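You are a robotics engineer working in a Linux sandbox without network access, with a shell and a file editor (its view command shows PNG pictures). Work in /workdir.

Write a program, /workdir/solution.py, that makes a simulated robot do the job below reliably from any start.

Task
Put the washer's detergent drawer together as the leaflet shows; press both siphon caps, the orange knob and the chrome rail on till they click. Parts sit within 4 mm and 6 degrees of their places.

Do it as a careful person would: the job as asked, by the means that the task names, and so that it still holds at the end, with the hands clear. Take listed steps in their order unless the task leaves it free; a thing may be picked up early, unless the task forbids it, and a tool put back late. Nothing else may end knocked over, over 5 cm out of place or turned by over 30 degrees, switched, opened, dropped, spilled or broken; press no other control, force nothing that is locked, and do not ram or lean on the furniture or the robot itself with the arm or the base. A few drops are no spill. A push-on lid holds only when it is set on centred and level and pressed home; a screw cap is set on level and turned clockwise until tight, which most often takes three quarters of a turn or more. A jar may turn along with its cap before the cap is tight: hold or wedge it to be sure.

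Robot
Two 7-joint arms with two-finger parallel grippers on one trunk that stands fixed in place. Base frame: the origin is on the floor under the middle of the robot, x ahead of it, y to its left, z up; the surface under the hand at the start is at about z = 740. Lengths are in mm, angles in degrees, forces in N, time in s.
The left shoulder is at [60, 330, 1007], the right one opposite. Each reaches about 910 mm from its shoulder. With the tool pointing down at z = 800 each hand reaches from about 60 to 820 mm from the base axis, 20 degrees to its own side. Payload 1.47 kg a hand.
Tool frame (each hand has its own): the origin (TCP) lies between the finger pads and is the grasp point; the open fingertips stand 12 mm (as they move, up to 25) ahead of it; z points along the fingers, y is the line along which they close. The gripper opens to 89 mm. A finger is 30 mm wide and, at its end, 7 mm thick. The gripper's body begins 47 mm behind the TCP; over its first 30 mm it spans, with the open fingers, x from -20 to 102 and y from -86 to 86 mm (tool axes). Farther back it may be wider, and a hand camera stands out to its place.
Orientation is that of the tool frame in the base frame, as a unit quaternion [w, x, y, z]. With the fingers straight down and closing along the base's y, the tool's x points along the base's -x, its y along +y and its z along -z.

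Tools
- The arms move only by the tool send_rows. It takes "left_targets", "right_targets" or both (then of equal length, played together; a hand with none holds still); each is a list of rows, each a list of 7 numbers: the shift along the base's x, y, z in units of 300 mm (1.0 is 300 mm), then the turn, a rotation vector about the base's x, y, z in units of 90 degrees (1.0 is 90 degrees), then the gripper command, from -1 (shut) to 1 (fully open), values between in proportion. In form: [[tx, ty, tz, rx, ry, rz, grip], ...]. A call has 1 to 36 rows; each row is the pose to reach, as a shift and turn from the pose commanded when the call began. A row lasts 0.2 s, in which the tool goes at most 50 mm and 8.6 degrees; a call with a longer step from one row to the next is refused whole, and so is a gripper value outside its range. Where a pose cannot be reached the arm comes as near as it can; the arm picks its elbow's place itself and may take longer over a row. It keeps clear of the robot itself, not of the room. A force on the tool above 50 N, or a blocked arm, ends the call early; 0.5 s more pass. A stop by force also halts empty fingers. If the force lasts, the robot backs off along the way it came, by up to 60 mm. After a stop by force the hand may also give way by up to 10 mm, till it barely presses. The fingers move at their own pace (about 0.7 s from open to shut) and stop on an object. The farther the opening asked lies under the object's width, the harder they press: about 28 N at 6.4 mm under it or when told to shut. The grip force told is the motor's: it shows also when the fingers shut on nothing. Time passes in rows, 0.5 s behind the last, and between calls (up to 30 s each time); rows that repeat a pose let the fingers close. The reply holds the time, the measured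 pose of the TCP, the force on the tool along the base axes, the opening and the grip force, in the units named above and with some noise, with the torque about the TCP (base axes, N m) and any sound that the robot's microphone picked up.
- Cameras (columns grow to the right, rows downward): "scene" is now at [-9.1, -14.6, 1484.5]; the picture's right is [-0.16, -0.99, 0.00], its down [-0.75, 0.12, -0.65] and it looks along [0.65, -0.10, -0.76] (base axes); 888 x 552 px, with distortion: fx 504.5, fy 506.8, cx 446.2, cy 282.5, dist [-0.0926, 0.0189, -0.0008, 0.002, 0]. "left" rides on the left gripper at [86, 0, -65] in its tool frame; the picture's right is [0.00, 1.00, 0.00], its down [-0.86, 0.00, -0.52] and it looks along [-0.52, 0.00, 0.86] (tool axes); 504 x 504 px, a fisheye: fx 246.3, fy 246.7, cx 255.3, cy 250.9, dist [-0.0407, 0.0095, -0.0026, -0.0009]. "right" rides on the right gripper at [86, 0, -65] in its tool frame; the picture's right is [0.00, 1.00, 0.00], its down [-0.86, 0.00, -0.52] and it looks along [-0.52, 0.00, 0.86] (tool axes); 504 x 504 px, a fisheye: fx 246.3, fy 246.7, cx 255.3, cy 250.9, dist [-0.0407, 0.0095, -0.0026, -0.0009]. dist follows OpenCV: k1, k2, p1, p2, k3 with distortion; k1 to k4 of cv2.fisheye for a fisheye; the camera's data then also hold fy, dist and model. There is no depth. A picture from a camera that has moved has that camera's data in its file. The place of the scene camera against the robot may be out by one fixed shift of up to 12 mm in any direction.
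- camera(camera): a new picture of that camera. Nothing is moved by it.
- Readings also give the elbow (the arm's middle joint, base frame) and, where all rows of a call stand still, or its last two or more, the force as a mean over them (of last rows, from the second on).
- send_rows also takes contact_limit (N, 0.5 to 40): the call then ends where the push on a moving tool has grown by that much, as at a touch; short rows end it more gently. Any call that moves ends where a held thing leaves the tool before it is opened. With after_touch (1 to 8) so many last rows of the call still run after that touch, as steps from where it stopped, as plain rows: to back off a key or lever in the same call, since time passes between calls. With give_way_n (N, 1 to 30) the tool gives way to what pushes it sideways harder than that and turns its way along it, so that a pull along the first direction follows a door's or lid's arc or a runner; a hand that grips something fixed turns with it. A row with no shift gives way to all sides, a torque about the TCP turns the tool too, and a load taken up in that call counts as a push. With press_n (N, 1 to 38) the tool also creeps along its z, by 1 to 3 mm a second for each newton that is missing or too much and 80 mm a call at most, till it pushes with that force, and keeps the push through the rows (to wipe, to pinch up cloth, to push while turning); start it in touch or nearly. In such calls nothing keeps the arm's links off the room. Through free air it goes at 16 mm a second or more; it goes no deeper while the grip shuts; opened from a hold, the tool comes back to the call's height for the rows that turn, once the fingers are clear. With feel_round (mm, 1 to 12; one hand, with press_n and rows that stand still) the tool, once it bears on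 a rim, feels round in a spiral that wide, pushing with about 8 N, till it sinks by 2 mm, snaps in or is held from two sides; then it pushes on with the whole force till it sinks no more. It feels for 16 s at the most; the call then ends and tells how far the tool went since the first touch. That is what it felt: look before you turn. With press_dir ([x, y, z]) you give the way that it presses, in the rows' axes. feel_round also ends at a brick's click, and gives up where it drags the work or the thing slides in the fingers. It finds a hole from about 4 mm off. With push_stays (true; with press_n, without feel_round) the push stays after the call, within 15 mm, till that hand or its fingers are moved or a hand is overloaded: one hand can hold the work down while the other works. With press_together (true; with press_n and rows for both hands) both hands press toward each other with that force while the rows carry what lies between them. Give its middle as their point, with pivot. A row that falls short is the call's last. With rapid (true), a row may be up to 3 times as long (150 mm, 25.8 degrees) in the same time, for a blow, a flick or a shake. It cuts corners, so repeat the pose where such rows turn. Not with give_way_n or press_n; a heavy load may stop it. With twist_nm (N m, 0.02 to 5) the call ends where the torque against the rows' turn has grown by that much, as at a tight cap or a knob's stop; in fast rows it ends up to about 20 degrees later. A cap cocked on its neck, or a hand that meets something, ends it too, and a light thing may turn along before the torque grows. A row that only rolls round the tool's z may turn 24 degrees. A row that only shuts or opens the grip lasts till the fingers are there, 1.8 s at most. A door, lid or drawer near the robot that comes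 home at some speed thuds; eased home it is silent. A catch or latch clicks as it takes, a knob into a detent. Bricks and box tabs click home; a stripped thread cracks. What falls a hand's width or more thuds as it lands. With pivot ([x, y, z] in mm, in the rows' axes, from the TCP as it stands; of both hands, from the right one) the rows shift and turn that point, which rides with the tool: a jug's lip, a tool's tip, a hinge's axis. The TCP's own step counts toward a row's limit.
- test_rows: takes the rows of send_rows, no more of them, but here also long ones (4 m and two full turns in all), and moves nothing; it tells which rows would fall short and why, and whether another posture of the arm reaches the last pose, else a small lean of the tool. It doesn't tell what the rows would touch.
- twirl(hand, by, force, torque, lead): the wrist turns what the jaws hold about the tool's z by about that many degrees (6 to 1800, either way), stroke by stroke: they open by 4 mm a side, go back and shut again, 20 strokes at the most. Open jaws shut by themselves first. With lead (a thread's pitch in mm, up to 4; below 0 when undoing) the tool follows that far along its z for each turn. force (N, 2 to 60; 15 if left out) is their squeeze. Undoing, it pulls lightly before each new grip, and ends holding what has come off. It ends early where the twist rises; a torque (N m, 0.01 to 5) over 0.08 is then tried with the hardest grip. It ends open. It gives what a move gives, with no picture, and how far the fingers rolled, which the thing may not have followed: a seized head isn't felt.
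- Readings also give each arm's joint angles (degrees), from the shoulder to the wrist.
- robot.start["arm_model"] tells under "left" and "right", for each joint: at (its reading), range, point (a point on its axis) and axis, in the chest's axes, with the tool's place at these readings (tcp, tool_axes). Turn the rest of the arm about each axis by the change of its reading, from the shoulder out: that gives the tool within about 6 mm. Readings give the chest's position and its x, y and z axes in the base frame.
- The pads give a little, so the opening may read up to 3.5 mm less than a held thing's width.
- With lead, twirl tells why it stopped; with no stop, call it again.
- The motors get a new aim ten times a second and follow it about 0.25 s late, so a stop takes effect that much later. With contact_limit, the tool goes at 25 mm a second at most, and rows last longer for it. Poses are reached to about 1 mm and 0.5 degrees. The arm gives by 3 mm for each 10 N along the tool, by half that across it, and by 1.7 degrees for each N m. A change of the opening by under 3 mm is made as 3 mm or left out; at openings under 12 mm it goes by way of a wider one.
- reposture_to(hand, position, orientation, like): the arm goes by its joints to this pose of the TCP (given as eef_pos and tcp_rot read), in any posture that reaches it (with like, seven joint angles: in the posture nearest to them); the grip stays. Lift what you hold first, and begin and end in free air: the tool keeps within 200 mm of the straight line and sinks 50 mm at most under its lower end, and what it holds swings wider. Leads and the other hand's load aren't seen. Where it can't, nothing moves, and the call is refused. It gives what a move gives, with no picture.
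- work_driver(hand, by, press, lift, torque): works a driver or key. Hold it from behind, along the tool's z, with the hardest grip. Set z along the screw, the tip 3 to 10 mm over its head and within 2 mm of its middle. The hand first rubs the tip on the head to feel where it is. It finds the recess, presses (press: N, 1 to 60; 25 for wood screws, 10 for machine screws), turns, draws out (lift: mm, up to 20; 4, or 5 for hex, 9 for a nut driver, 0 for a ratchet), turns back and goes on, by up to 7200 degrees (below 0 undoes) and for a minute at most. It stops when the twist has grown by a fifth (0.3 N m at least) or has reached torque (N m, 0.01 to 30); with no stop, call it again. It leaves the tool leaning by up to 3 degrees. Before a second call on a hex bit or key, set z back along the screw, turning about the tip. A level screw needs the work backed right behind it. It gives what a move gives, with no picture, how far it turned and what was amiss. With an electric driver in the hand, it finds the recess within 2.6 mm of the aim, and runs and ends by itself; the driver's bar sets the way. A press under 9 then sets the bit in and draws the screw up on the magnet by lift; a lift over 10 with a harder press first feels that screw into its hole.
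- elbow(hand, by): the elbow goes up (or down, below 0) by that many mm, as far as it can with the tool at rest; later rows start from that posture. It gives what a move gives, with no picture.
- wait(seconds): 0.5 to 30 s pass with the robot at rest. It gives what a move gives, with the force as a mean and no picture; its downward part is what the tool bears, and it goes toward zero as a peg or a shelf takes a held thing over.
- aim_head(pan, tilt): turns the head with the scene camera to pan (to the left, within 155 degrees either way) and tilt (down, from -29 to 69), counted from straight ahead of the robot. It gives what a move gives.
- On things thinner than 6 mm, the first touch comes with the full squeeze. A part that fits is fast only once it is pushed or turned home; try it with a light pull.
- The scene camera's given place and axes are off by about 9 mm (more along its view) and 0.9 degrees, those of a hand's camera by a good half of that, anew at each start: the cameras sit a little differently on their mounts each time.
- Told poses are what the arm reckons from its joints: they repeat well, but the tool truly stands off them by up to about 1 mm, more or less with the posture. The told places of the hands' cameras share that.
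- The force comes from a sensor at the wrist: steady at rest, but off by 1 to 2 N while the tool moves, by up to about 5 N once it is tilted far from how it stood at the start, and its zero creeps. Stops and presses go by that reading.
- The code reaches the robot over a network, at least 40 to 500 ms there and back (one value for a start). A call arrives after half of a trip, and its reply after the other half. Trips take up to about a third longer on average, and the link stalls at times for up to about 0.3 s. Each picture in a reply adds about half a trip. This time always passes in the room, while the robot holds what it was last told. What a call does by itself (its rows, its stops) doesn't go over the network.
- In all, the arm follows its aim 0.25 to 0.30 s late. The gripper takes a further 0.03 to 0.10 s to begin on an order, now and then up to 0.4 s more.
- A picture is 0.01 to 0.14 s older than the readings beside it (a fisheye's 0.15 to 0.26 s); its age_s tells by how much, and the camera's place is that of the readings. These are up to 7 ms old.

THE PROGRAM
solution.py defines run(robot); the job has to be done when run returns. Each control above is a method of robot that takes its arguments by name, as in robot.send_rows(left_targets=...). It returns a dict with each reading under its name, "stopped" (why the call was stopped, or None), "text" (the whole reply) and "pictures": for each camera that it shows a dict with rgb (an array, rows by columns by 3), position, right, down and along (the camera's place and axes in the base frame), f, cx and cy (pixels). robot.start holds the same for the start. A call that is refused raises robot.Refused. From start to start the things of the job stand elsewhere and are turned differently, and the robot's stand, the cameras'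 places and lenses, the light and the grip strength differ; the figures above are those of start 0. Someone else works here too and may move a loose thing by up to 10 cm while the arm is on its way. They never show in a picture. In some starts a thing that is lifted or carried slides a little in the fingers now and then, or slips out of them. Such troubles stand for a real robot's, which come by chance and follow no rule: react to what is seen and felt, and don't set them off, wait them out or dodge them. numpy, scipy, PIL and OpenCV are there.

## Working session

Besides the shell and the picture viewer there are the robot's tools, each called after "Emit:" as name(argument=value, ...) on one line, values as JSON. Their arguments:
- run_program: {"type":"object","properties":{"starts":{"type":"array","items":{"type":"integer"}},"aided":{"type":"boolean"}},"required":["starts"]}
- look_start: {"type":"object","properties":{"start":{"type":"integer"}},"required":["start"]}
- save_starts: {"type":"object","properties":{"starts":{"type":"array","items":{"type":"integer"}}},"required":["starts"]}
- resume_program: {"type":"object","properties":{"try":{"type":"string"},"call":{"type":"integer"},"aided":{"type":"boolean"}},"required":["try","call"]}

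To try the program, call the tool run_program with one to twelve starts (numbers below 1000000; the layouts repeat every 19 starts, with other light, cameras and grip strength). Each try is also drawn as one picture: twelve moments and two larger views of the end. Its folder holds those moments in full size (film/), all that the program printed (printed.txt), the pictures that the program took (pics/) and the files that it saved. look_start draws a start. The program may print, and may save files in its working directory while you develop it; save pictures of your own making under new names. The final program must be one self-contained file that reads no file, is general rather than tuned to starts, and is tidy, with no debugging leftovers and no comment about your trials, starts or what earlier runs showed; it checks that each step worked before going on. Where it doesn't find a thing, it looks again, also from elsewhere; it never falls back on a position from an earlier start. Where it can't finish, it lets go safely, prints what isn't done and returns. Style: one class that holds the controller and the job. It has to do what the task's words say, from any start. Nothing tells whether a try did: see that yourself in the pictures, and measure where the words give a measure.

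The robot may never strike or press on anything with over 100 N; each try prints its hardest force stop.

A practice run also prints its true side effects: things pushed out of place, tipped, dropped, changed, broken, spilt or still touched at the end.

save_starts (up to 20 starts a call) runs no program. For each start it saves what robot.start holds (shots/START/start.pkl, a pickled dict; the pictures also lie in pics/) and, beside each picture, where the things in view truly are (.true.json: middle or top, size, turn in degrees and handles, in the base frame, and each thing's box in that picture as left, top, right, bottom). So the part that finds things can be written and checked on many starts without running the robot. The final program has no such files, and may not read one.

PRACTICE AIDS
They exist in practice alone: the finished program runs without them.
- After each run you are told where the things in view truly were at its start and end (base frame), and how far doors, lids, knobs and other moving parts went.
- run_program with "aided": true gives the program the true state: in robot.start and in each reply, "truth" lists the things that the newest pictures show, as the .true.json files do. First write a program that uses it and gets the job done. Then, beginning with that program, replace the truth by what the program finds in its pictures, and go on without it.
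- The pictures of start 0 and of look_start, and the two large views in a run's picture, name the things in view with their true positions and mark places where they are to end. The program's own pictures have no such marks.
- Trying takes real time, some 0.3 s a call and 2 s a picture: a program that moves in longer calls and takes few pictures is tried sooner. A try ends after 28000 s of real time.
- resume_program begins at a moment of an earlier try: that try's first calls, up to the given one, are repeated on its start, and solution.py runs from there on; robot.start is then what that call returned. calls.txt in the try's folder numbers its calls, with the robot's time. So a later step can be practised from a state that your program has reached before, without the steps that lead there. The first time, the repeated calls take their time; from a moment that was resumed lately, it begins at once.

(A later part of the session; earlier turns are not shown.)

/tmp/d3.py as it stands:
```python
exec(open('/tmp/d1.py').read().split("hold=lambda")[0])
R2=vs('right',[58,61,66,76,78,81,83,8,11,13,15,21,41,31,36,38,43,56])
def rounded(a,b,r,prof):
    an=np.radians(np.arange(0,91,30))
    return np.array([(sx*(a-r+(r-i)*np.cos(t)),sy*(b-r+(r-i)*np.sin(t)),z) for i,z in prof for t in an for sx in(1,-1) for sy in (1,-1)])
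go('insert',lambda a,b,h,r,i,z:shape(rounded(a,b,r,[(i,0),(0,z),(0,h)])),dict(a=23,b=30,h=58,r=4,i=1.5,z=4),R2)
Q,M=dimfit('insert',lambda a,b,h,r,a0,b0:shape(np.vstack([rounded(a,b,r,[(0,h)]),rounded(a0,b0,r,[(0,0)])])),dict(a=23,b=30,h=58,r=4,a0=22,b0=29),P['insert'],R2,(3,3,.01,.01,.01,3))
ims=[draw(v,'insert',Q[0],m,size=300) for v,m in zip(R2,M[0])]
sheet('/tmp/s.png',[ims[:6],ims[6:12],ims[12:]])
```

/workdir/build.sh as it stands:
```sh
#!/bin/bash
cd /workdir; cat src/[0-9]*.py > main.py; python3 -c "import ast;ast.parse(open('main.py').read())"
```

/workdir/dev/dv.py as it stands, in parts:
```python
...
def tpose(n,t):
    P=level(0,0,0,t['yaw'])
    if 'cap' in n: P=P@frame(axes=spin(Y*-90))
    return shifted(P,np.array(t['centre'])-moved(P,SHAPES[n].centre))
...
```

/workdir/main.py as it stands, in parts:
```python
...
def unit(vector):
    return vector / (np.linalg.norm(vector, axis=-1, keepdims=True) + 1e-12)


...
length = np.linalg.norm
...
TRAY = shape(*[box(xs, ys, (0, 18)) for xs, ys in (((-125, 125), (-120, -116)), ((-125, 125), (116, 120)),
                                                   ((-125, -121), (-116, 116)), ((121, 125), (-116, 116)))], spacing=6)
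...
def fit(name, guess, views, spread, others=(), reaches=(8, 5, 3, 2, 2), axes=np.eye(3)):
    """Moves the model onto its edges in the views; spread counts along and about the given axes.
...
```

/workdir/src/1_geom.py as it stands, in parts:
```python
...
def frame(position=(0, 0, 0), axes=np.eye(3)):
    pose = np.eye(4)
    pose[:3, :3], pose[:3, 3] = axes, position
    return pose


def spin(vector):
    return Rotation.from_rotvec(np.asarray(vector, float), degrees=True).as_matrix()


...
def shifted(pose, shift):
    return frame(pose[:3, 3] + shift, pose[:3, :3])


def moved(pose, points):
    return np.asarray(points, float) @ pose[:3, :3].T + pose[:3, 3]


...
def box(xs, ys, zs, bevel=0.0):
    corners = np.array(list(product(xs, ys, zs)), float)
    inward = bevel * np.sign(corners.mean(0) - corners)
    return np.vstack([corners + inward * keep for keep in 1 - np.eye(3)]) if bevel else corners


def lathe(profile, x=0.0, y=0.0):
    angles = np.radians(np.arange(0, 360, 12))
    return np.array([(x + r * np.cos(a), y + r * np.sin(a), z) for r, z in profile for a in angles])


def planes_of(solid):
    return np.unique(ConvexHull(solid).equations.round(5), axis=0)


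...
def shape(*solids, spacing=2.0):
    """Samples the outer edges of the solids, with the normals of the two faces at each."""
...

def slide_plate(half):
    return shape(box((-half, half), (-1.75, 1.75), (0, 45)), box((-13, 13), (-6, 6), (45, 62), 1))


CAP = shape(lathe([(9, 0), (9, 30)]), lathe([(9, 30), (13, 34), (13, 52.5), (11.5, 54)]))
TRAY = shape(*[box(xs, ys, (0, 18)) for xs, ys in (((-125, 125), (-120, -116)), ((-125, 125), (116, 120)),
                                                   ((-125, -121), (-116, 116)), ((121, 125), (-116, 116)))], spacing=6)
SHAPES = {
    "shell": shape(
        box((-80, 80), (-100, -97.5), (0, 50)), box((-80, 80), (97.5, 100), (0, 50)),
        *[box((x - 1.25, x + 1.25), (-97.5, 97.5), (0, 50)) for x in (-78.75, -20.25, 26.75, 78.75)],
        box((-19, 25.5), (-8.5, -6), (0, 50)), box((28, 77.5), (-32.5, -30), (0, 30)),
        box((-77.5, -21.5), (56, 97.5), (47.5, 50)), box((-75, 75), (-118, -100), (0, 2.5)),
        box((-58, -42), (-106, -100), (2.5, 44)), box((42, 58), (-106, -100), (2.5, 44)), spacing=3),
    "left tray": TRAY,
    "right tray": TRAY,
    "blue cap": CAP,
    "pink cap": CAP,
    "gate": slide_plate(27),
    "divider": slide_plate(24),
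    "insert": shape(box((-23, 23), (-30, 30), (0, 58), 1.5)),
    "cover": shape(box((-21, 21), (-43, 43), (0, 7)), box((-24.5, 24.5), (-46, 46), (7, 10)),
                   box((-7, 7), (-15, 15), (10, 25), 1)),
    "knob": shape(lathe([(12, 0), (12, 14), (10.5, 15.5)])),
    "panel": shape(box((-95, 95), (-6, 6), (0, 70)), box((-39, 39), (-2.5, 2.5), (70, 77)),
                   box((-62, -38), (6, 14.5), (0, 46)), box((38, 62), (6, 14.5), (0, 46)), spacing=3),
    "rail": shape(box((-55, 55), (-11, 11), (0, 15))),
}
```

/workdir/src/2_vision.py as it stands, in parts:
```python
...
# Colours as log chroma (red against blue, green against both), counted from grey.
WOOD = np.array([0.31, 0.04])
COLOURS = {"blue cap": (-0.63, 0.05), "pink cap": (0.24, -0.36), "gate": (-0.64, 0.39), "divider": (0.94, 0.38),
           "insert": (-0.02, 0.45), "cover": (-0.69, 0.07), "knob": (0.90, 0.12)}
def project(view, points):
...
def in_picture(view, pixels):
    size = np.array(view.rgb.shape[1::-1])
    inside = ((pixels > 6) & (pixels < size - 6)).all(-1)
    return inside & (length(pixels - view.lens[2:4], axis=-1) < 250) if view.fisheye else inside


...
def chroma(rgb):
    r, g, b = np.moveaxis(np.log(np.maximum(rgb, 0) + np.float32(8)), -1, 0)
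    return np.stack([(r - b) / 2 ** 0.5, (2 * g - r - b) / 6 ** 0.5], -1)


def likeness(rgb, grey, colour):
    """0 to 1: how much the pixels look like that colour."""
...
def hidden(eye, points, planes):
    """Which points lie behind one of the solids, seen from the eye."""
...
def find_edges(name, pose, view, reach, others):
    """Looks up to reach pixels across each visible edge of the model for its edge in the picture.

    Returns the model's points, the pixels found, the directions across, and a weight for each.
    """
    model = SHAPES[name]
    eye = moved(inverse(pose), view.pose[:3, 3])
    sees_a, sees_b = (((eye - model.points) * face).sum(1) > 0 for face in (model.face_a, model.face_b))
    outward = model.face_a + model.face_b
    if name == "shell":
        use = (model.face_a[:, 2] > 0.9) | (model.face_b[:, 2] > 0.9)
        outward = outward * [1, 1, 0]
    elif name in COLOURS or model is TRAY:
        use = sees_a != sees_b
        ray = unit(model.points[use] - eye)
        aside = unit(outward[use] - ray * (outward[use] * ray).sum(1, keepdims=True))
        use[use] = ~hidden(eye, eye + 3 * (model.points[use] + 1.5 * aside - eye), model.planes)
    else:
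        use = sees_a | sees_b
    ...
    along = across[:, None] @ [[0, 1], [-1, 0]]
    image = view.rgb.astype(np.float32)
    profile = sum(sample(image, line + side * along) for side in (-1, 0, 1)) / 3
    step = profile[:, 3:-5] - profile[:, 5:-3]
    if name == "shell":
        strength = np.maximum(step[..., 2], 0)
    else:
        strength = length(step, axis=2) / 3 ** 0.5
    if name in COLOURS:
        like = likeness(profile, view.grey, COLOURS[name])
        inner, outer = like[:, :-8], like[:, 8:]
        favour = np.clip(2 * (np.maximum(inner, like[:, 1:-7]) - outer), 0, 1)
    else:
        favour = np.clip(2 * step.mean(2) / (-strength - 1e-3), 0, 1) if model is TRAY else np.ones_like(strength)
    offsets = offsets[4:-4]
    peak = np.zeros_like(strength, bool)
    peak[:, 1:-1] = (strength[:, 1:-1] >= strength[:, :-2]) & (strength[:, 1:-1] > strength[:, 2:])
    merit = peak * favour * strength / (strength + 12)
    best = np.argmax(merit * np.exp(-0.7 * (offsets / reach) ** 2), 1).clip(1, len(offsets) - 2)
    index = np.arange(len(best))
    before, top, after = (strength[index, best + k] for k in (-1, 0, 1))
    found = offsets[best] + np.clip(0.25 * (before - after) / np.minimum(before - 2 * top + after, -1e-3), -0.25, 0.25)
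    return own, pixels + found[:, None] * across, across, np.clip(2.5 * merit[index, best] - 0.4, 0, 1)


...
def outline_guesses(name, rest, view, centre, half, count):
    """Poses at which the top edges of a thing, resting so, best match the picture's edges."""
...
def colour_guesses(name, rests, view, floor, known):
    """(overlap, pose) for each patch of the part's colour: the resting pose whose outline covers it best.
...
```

View /tmp/s.png

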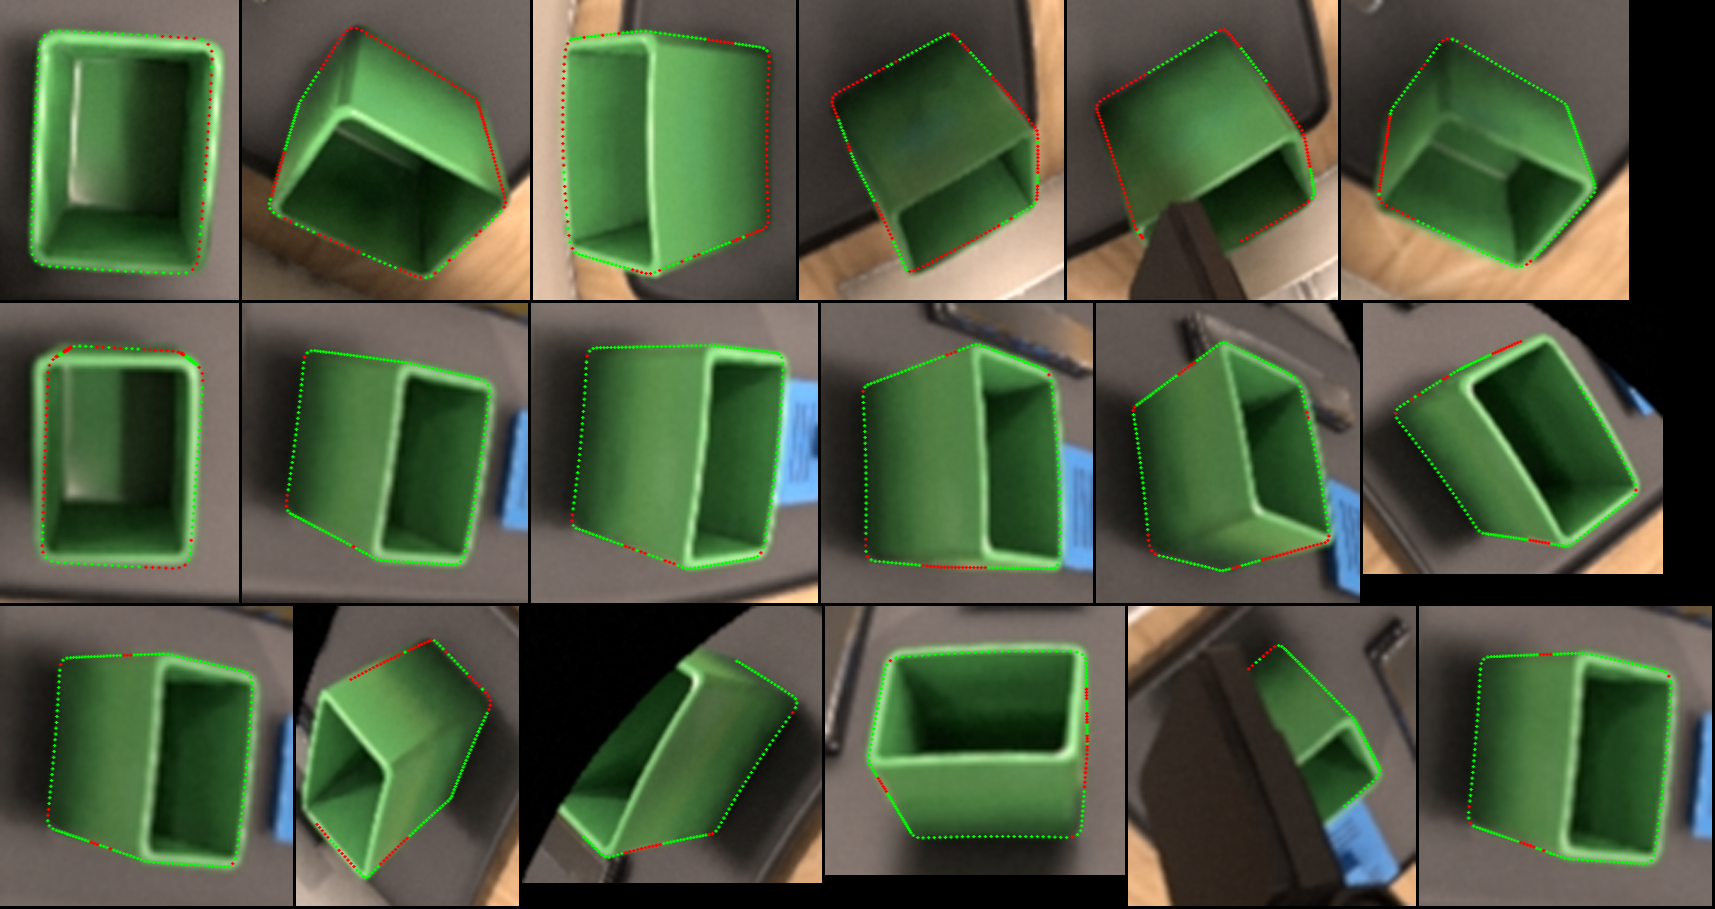

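```bash
cd /workdir && python3 - <<'E'
s=open('src/2_vision.py').read()
old=s[s.index('    if name == "shell":\n        strength'):s.index('    offsets = offsets[4:-4]')]
new='''    if name in COLOURS:
        hue, behind = unit(np.exp((view.grey + COLOURS[name]) @ OPPONENTS)), unit(profile[:, 8:] + 8)
        strength = 1.5 * (step * unit(hue - behind * (behind @ hue)[..., None])).sum(2)
        like = likeness(profile, view.grey, COLOURS[name])
        strength *= np.maximum(like[:, :-8], like[:, 1:-7]) - like[:, 8:] > 0.2
    elif name == "shell":
        strength = step[..., 2]
    else:
        strength = -step.mean(2) if model is TRAY else length(step, axis=2) / 3 ** 0.5
    strength = np.maximum(strength, 0)
'''
new='''    favour = 1.0
    if name in COLOURS:
        hue, behind = unit(np.exp((view.grey + COLOURS[name]) @ OPPONENTS)), unit(profile[:, 8:] + 8)
        strength = 1.5 * (step * unit(hue - behind * (behind @ hue)[..., None])).sum(2)
        like = likeness(profile, view.grey, COLOURS[name])
        favour = np.clip(2 * (np.maximum(like[:, :-8], like[:, 1:-7]) - like[:, 8:]), 0, 1)
    elif name == "shell":
        strength = step[..., 2]
    else:
        strength = -step.mean(2) if model is TRAY else length(step, axis=2) / 3 ** 0.5
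    strength = np.maximum(strength, 0)
'''
s=s.replace(old,new)
s=s.replace('''    r, g, b = np.moveaxis(np.log(np.maximum(rgb, 0) + np.float32(8)), -1, 0)
    return np.stack([(r - b) / 2 ** 0.5, (2 * g - r - b) / 6 ** 0.5], -1)''','''    return np.log(np.maximum(rgb, 0) + np.float32(8)) @ OPPONENTS.T''')
s=s.replace('WOOD = np.array','OPPONENTS = unit(np.array([[1, 0, -1], [-1, 2, -1]]))\nWOOD = np.array')
open('src/2_vision.py','w').write(s)
E
./build.sh; python3 /tmp/d1.py; python3 /tmp/d3.py
```

```text
gate {'w': 26.54, 't': 1.62, 'h': 44.98, 'tw': 12.53, 'tt': 5.54, 'th': 60.95} [array([725.58, 146.53, 744.  ,  -0.21,   0.68, -92.84])] score 0.88 med 0.37
divider {'w': 23.64, 't': 1.95, 'h': 44.68, 'tw': 12.74, 'tt': 5.98, 'th': 60.93} [array([732.31, 265.73, 744.  ,  -0.21,   0.14, -93.  ])] score 0.85 med 0.35
knob {'r': 12.08, 'h': 13.61, 'r2': 9.49, 'h2': 16.56} [array([623.06, 282.15, 744.  ,   0.25,   0.04, -89.77])] score 0.93 med 0.32
pink cap {'r': 9.54, 'h': 27.96, 'R': 13.56, 'h2': 35.03, 'h3': 52.94, 'r3': 11.3, 'h4': 54.49} [array([612.77, 168.65, 756.1 , -58.43, -67.82,  -4.18])] score 0.9 med 0.38
insert {'a': 23.54, 'b': 30.28, 'h': 58.18, 'bv': 2.67} [array([ 611.47, -284.43,  744.  ,    0.33,   -0.3 ,  -91.5 ])] score 0.49 med 0.48
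cover {'a': 24.36, 'b': 46.15, 'h0': 9.23, 'h1': 11.25, 'ha': 7.0, 'hb': 15.0, 'h2': 25.0} [array([ 603.09, -421.78,  744.01,   -0.18,   -0.11,   -3.42])] score 0.86 med 0.2
rail {'a': 53.91, 'b': 10.22, 'h': 13.69} [array([ 676.69, -360.96,  743.99,    1.  ,    0.75,  -93.42])] score 0.77 med 0.47
panel {'a': 94.47, 'b': 6.68, 'h': 68.35, 'ra': 38.91, 'rb': 3.48, 'rh': 75.49} [array([ 737.61, -364.85,  743.96,    0.81,   -0.87,  -93.5 ])] score 0.77 med 0.35
insert {'a': 23.23, 'b': 29.91, 'h': 58.11, 'r': 5.81, 'i': 1.35, 'z': 4.99} [array([ 611.55, -286.72,  744.01,    0.2 ,    0.08,  -93.6 ])] score 0.68 med 0.28
insert {'a': 23.13, 'b': 29.96, 'h': 58.07, 'r': 4.45, 'a0': 22.03, 'b0': 29.24} [array([ 611.55, -286.83,  744.01,    0.01,   -0.01,  -93.69])] score 0.68 med 0.29
```

View /tmp/s.png

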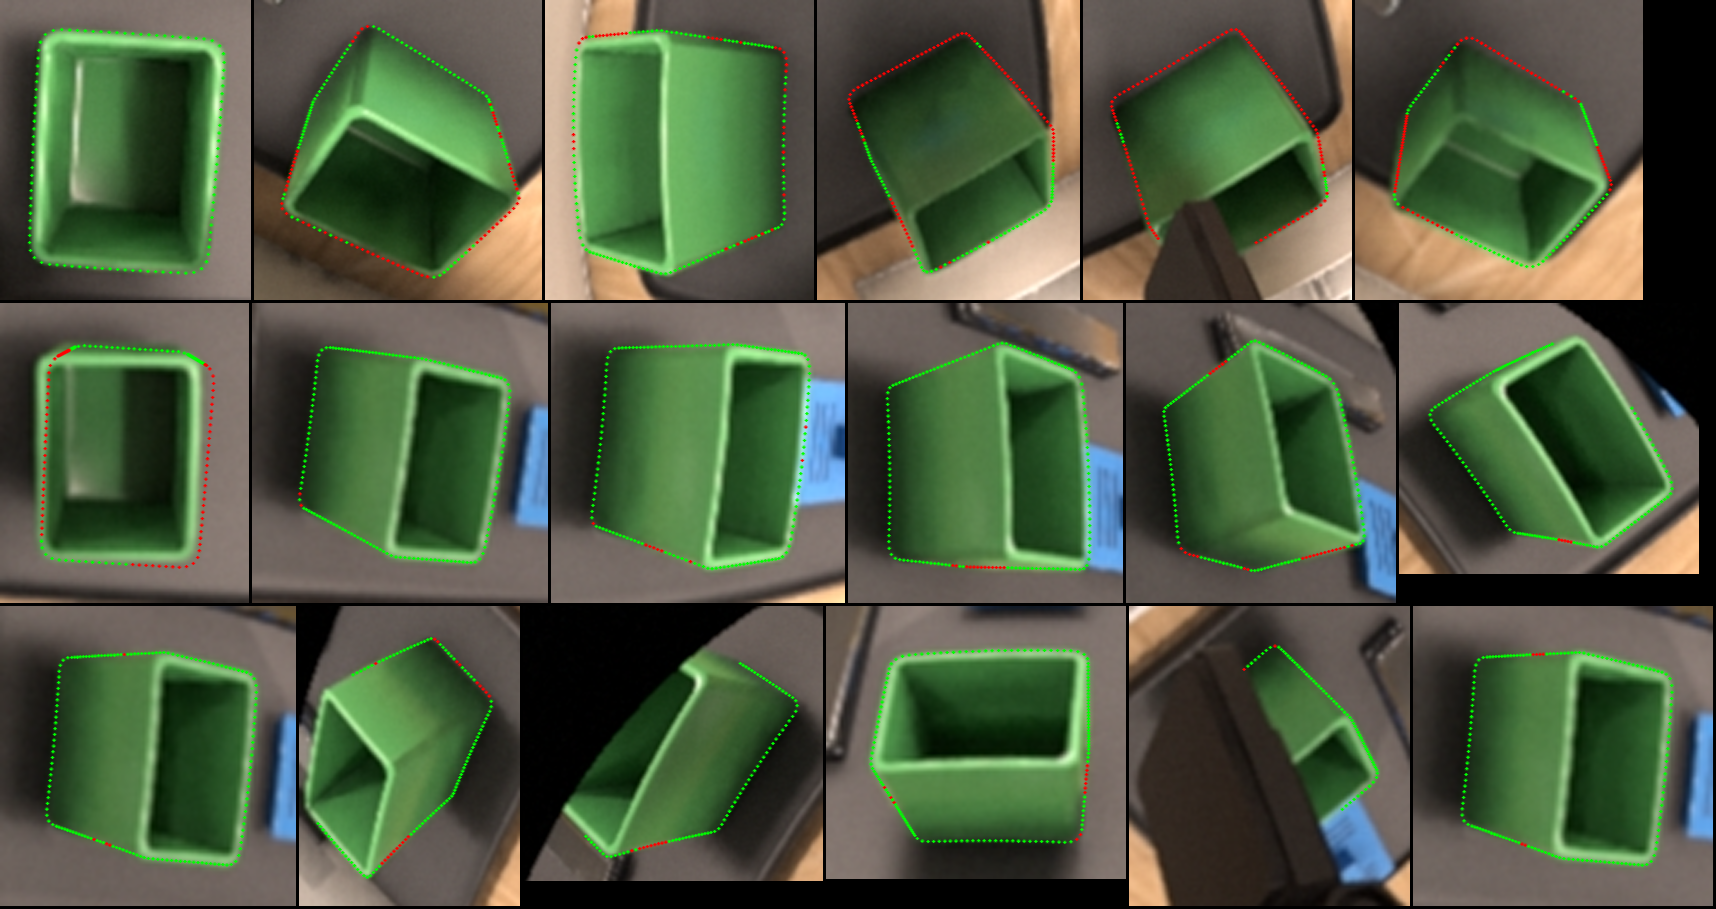

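```bash
cd /workdir && python3 - <<'E'
s=open('src/1_geom.py').read()
s=s.replace('''def planes_of(solid):''','''def rounded(half_x, half_y, radius, profile):
    ring = lathe([(radius - inset, z) for inset, z in profile], step=30)
    return np.vstack([np.abs(ring) * [sx, sy, 1] + [sx * (half_x - radius), sy * (half_y - radius), 0]
                      for sx, sy in product((1, -1), (1, -1))])


def planes_of(solid):''')
s=s.replace('''def lathe(profile, x=0.0, y=0.0):
    angles = np.radians(np.arange(0, 360, 12))
    return np.array([(x + r * np.cos(a), y + r * np.sin(a), z) for r, z in profile for a in angles])''','''def lathe(profile, step=12):
    angles = np.radians(np.arange(0, 360, step))
    return np.array([(r * np.cos(a), r * np.sin(a), z) for r, z in profile for a in angles])''')
s=s[:s.index('def slide_plate')]+'''def slide_plate(half):
    return shape(box((-half, half), (-1.75, 1.75), (0, 45)), box((-12.8, 12.8), (-5.9, 5.9), (45, 61.2), 1))


CAP = shape(lathe([(9.4, 0), (9.4, 29)]), lathe([(9.4, 29), (13.4, 35), (13.4, 52.5), (12, 54)]))
TRAY_PARTS = shape(box((-125, 125), (-120, 120), (0, 4)),
                   *[box((-125, 125), (side * 115, side * 120), (0, 10.5)) for side in (1, -1)],
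                   *[box((side * 120, side * 125), (-120, 120), (0, 10.5)) for side in (1, -1)])
TRAY = shape(box((-124.5, 124.5), (-119.5, 119.5), (0, 10.5)), spacing=6)._replace(planes=TRAY_PARTS.planes)
SHAPES = {
    "shell": shape(
        box((-80, 80), (-100, -97.5), (0, 50)), box((-80, 80), (97.5, 100), (0, 50)),
        *[box((x - 1.25, x + 1.25), (-97.5, 97.5), (0, 50)) for x in (-78.75, -20.25, 26.75, 78.75)],
        box((-19, 25.5), (-8.5, -6), (0, 50)), box((28, 77.5), (-32.5, -30), (0, 30)),
        box((-77.5, -21.5), (56, 97.5), (47.5, 50)), box((-75, 75), (-118, -100), (0, 2.5)),
        box((-58, -42), (-106, -100), (2.5, 44)), box((42, 58), (-106, -100), (2.5, 44)), spacing=3),
    "left tray": TRAY,
    "right tray": TRAY,
    "blue cap": CAP,
    "pink cap": CAP,
    "gate": slide_plate(26.6),
    "divider": slide_plate(23.7),
    "insert": shape(rounded(23.1, 30, 5, [(1.2, 0), (0, 5), (0, 58)])),
    "cover": shape(box((-21, 21), (-43, 43), (0, 9)), box((-24.3, 24.3), (-46, 46), (9, 11.4)),
                   box((-7, 7), (-15, 15), (11.4, 25), 1)),
    "knob": shape(lathe([(12, 0), (12, 13.8), (10, 16)])),
    "panel": shape(box((-94.7, 94.7), (-6.3, 6.3), (0, 68.5)), box((-39, 39), (-3, 3), (68.5, 75.7)),
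                   box((-62, -38), (6.3, 14.5), (0, 46)), box((38, 62), (6.3, 14.5), (0, 46)), spacing=3),
    "rail": shape(box((-54.2, 54.2), (-10.4, 10.4), (0, 13.8))),
}


'''
open('src/1_geom.py','w').write(s)
E
./build.sh; cat > /tmp/d4.py <<'E'
exec(open('/tmp/d1.py').read().split("rows=[]")[0])
import time
def rest(n,v):
    P=frame(axes=spin(v)); P=shifted(P,-moved(P,SHAPES[n].centre)); return shifted(P,-Z*moved(P,SHAPES[n].corners)[:,2].min())
P['blue cap']=tpose('blue cap',{'centre':[687,222,757],'yaw':55})
for n in ('blue cap','pink cap','gate','divider','knob','insert','cover','panel','rail'):
    V=L if n in('blue cap','pink cap','gate','divider','knob') else R; out=[]; t=time.time()
    c=moved(P[n],SHAPES[n].centre)
    for v in V:
        if not in_picture(v,project(v,c[None]))[0] or hidden(v.pose[:3,3],c[None],v.blockers)[0]: continue
        rs=[rest(n,Y*87)] if 'cap' in n else [rest(n,Y*0)]
        if n in COLOURS: gs=colour_guesses(n,rs,v,lambda p:744,[])[:3]
        else: gs=[(0,g) for g in outline_guesses(n,shifted(rs[0],Z*744),v,c[:2]+[30,-30],(100,100),3)]
        if not gs: out.append('none'); continue
        fs=[(fit(n,g,[v],(8,8,.5,.3,.3,10) if 'cap' not in n else (8,8,1,3,3,10)),o) for o,g in gs]; f,o=max(fs,key=lambda f:f[0].score)
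        out.append(f'{o:.2f}/{f.score:.2f}/{length(moved(f.pose,SHAPES[n].centre)-c):.1f}')
    print(n,' '.join(out),round((time.time()-t)/len(out),2))
E
python3 /tmp/d4.py
```

```text
blue cap 0.87/0.96/1.6 0.87/0.99/1.3 0.87/1.00/1.3 0.73/1.00/1.4 0.88/0.99/1.2 0.91/0.94/0.9 0.87/1.00/1.1 0.83/0.74/1.7 0.88/0.93/1.8 0.86/1.00/0.7 0.89/1.00/0.5 0.89/0.99/1.2 0.90/1.00/0.6 0.90/0.95/0.6 0.07
pink cap 0.81/0.97/0.4 0.91/1.00/1.1 0.77/0.99/0.3 0.91/0.98/0.7 0.72/0.99/0.8 0.94/0.77/1.0 0.73/0.96/1.4 0.90/1.00/1.5 0.88/1.00/0.8 0.93/0.97/1.0 0.90/0.97/1.0 0.91/0.98/0.8 0.07
gate 0.79/0.71/1.6 0.78/0.74/1.7 0.83/0.77/1.5 0.85/0.77/1.6 0.58/0.73/1.2 0.62/0.65/1.8 0.74/0.83/1.0 0.79/0.69/1.3 0.73/0.66/1.5 0.72/0.66/1.8 0.65/0.79/0.8 0.63/0.82/0.9 0.80/0.75/1.7 0.81/0.78/0.9 0.80/0.77/0.5 0.07
divider 0.75/0.81/1.7 0.75/0.78/1.6 0.75/0.76/1.8 0.47/0.58/1.2 0.78/0.78/1.5 0.70/0.83/0.7 0.64/0.88/0.5 0.77/0.79/1.2 0.70/0.72/1.3 0.78/0.78/1.7 0.69/0.80/0.2 0.68/0.82/0.4 0.64/0.77/1.0 0.60/0.76/0.4 0.58/0.60/0.8 0.07
knob 0.97/1.00/0.9 0.87/1.00/1.1 0.88/1.00/0.9 0.91/1.00/0.8 0.94/1.00/1.0 0.74/0.98/0.9 0.91/0.96/1.2 0.88/0.92/1.2 0.97/1.00/1.3 0.95/1.00/1.0 0.81/0.93/1.2 0.95/1.00/1.3 0.93/1.00/1.4 0.06
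insert 0.90/0.99/1.1 0.88/0.65/1.2 0.26/0.27/13.2 0.93/0.91/1.0 0.47/0.16/6.1 0.60/0.23/14.1 0.73/0.54/2.2 0.60/0.45/11.0 0.88/0.77/1.5 0.82/1.00/2.2 0.07
cover 0.66/0.63/22.8 0.74/0.99/0.5 0.93/1.00/0.9 0.65/0.56/10.3 0.53/0.51/17.7 0.88/1.00/0.6 0.93/0.76/2.0 0.81/1.00/0.8 0.79/0.66/10.9 0.93/1.00/0.9 0.51/0.40/35.0 0.08
panel 0.00/0.66/6.8 0.00/0.41/26.9 0.00/0.24/86.5 0.00/0.36/8.8 0.00/0.62/7.5 0.00/0.57/7.8 0.00/0.72/7.5 0.00/0.28/27.6 0.00/0.40/136.6 0.00/0.62/7.6 0.00/0.67/7.0 0.2
rail 0.00/0.58/118.0 0.00/0.60/135.3 0.00/0.72/1.7 0.00/0.53/137.7 0.00/0.60/132.7 0.00/0.63/113.5 0.00/0.36/73.4 0.00/0.64/1.7 0.00/0.71/1.1 0.00/0.67/110.7 0.00/0.73/88.1 0.2
```

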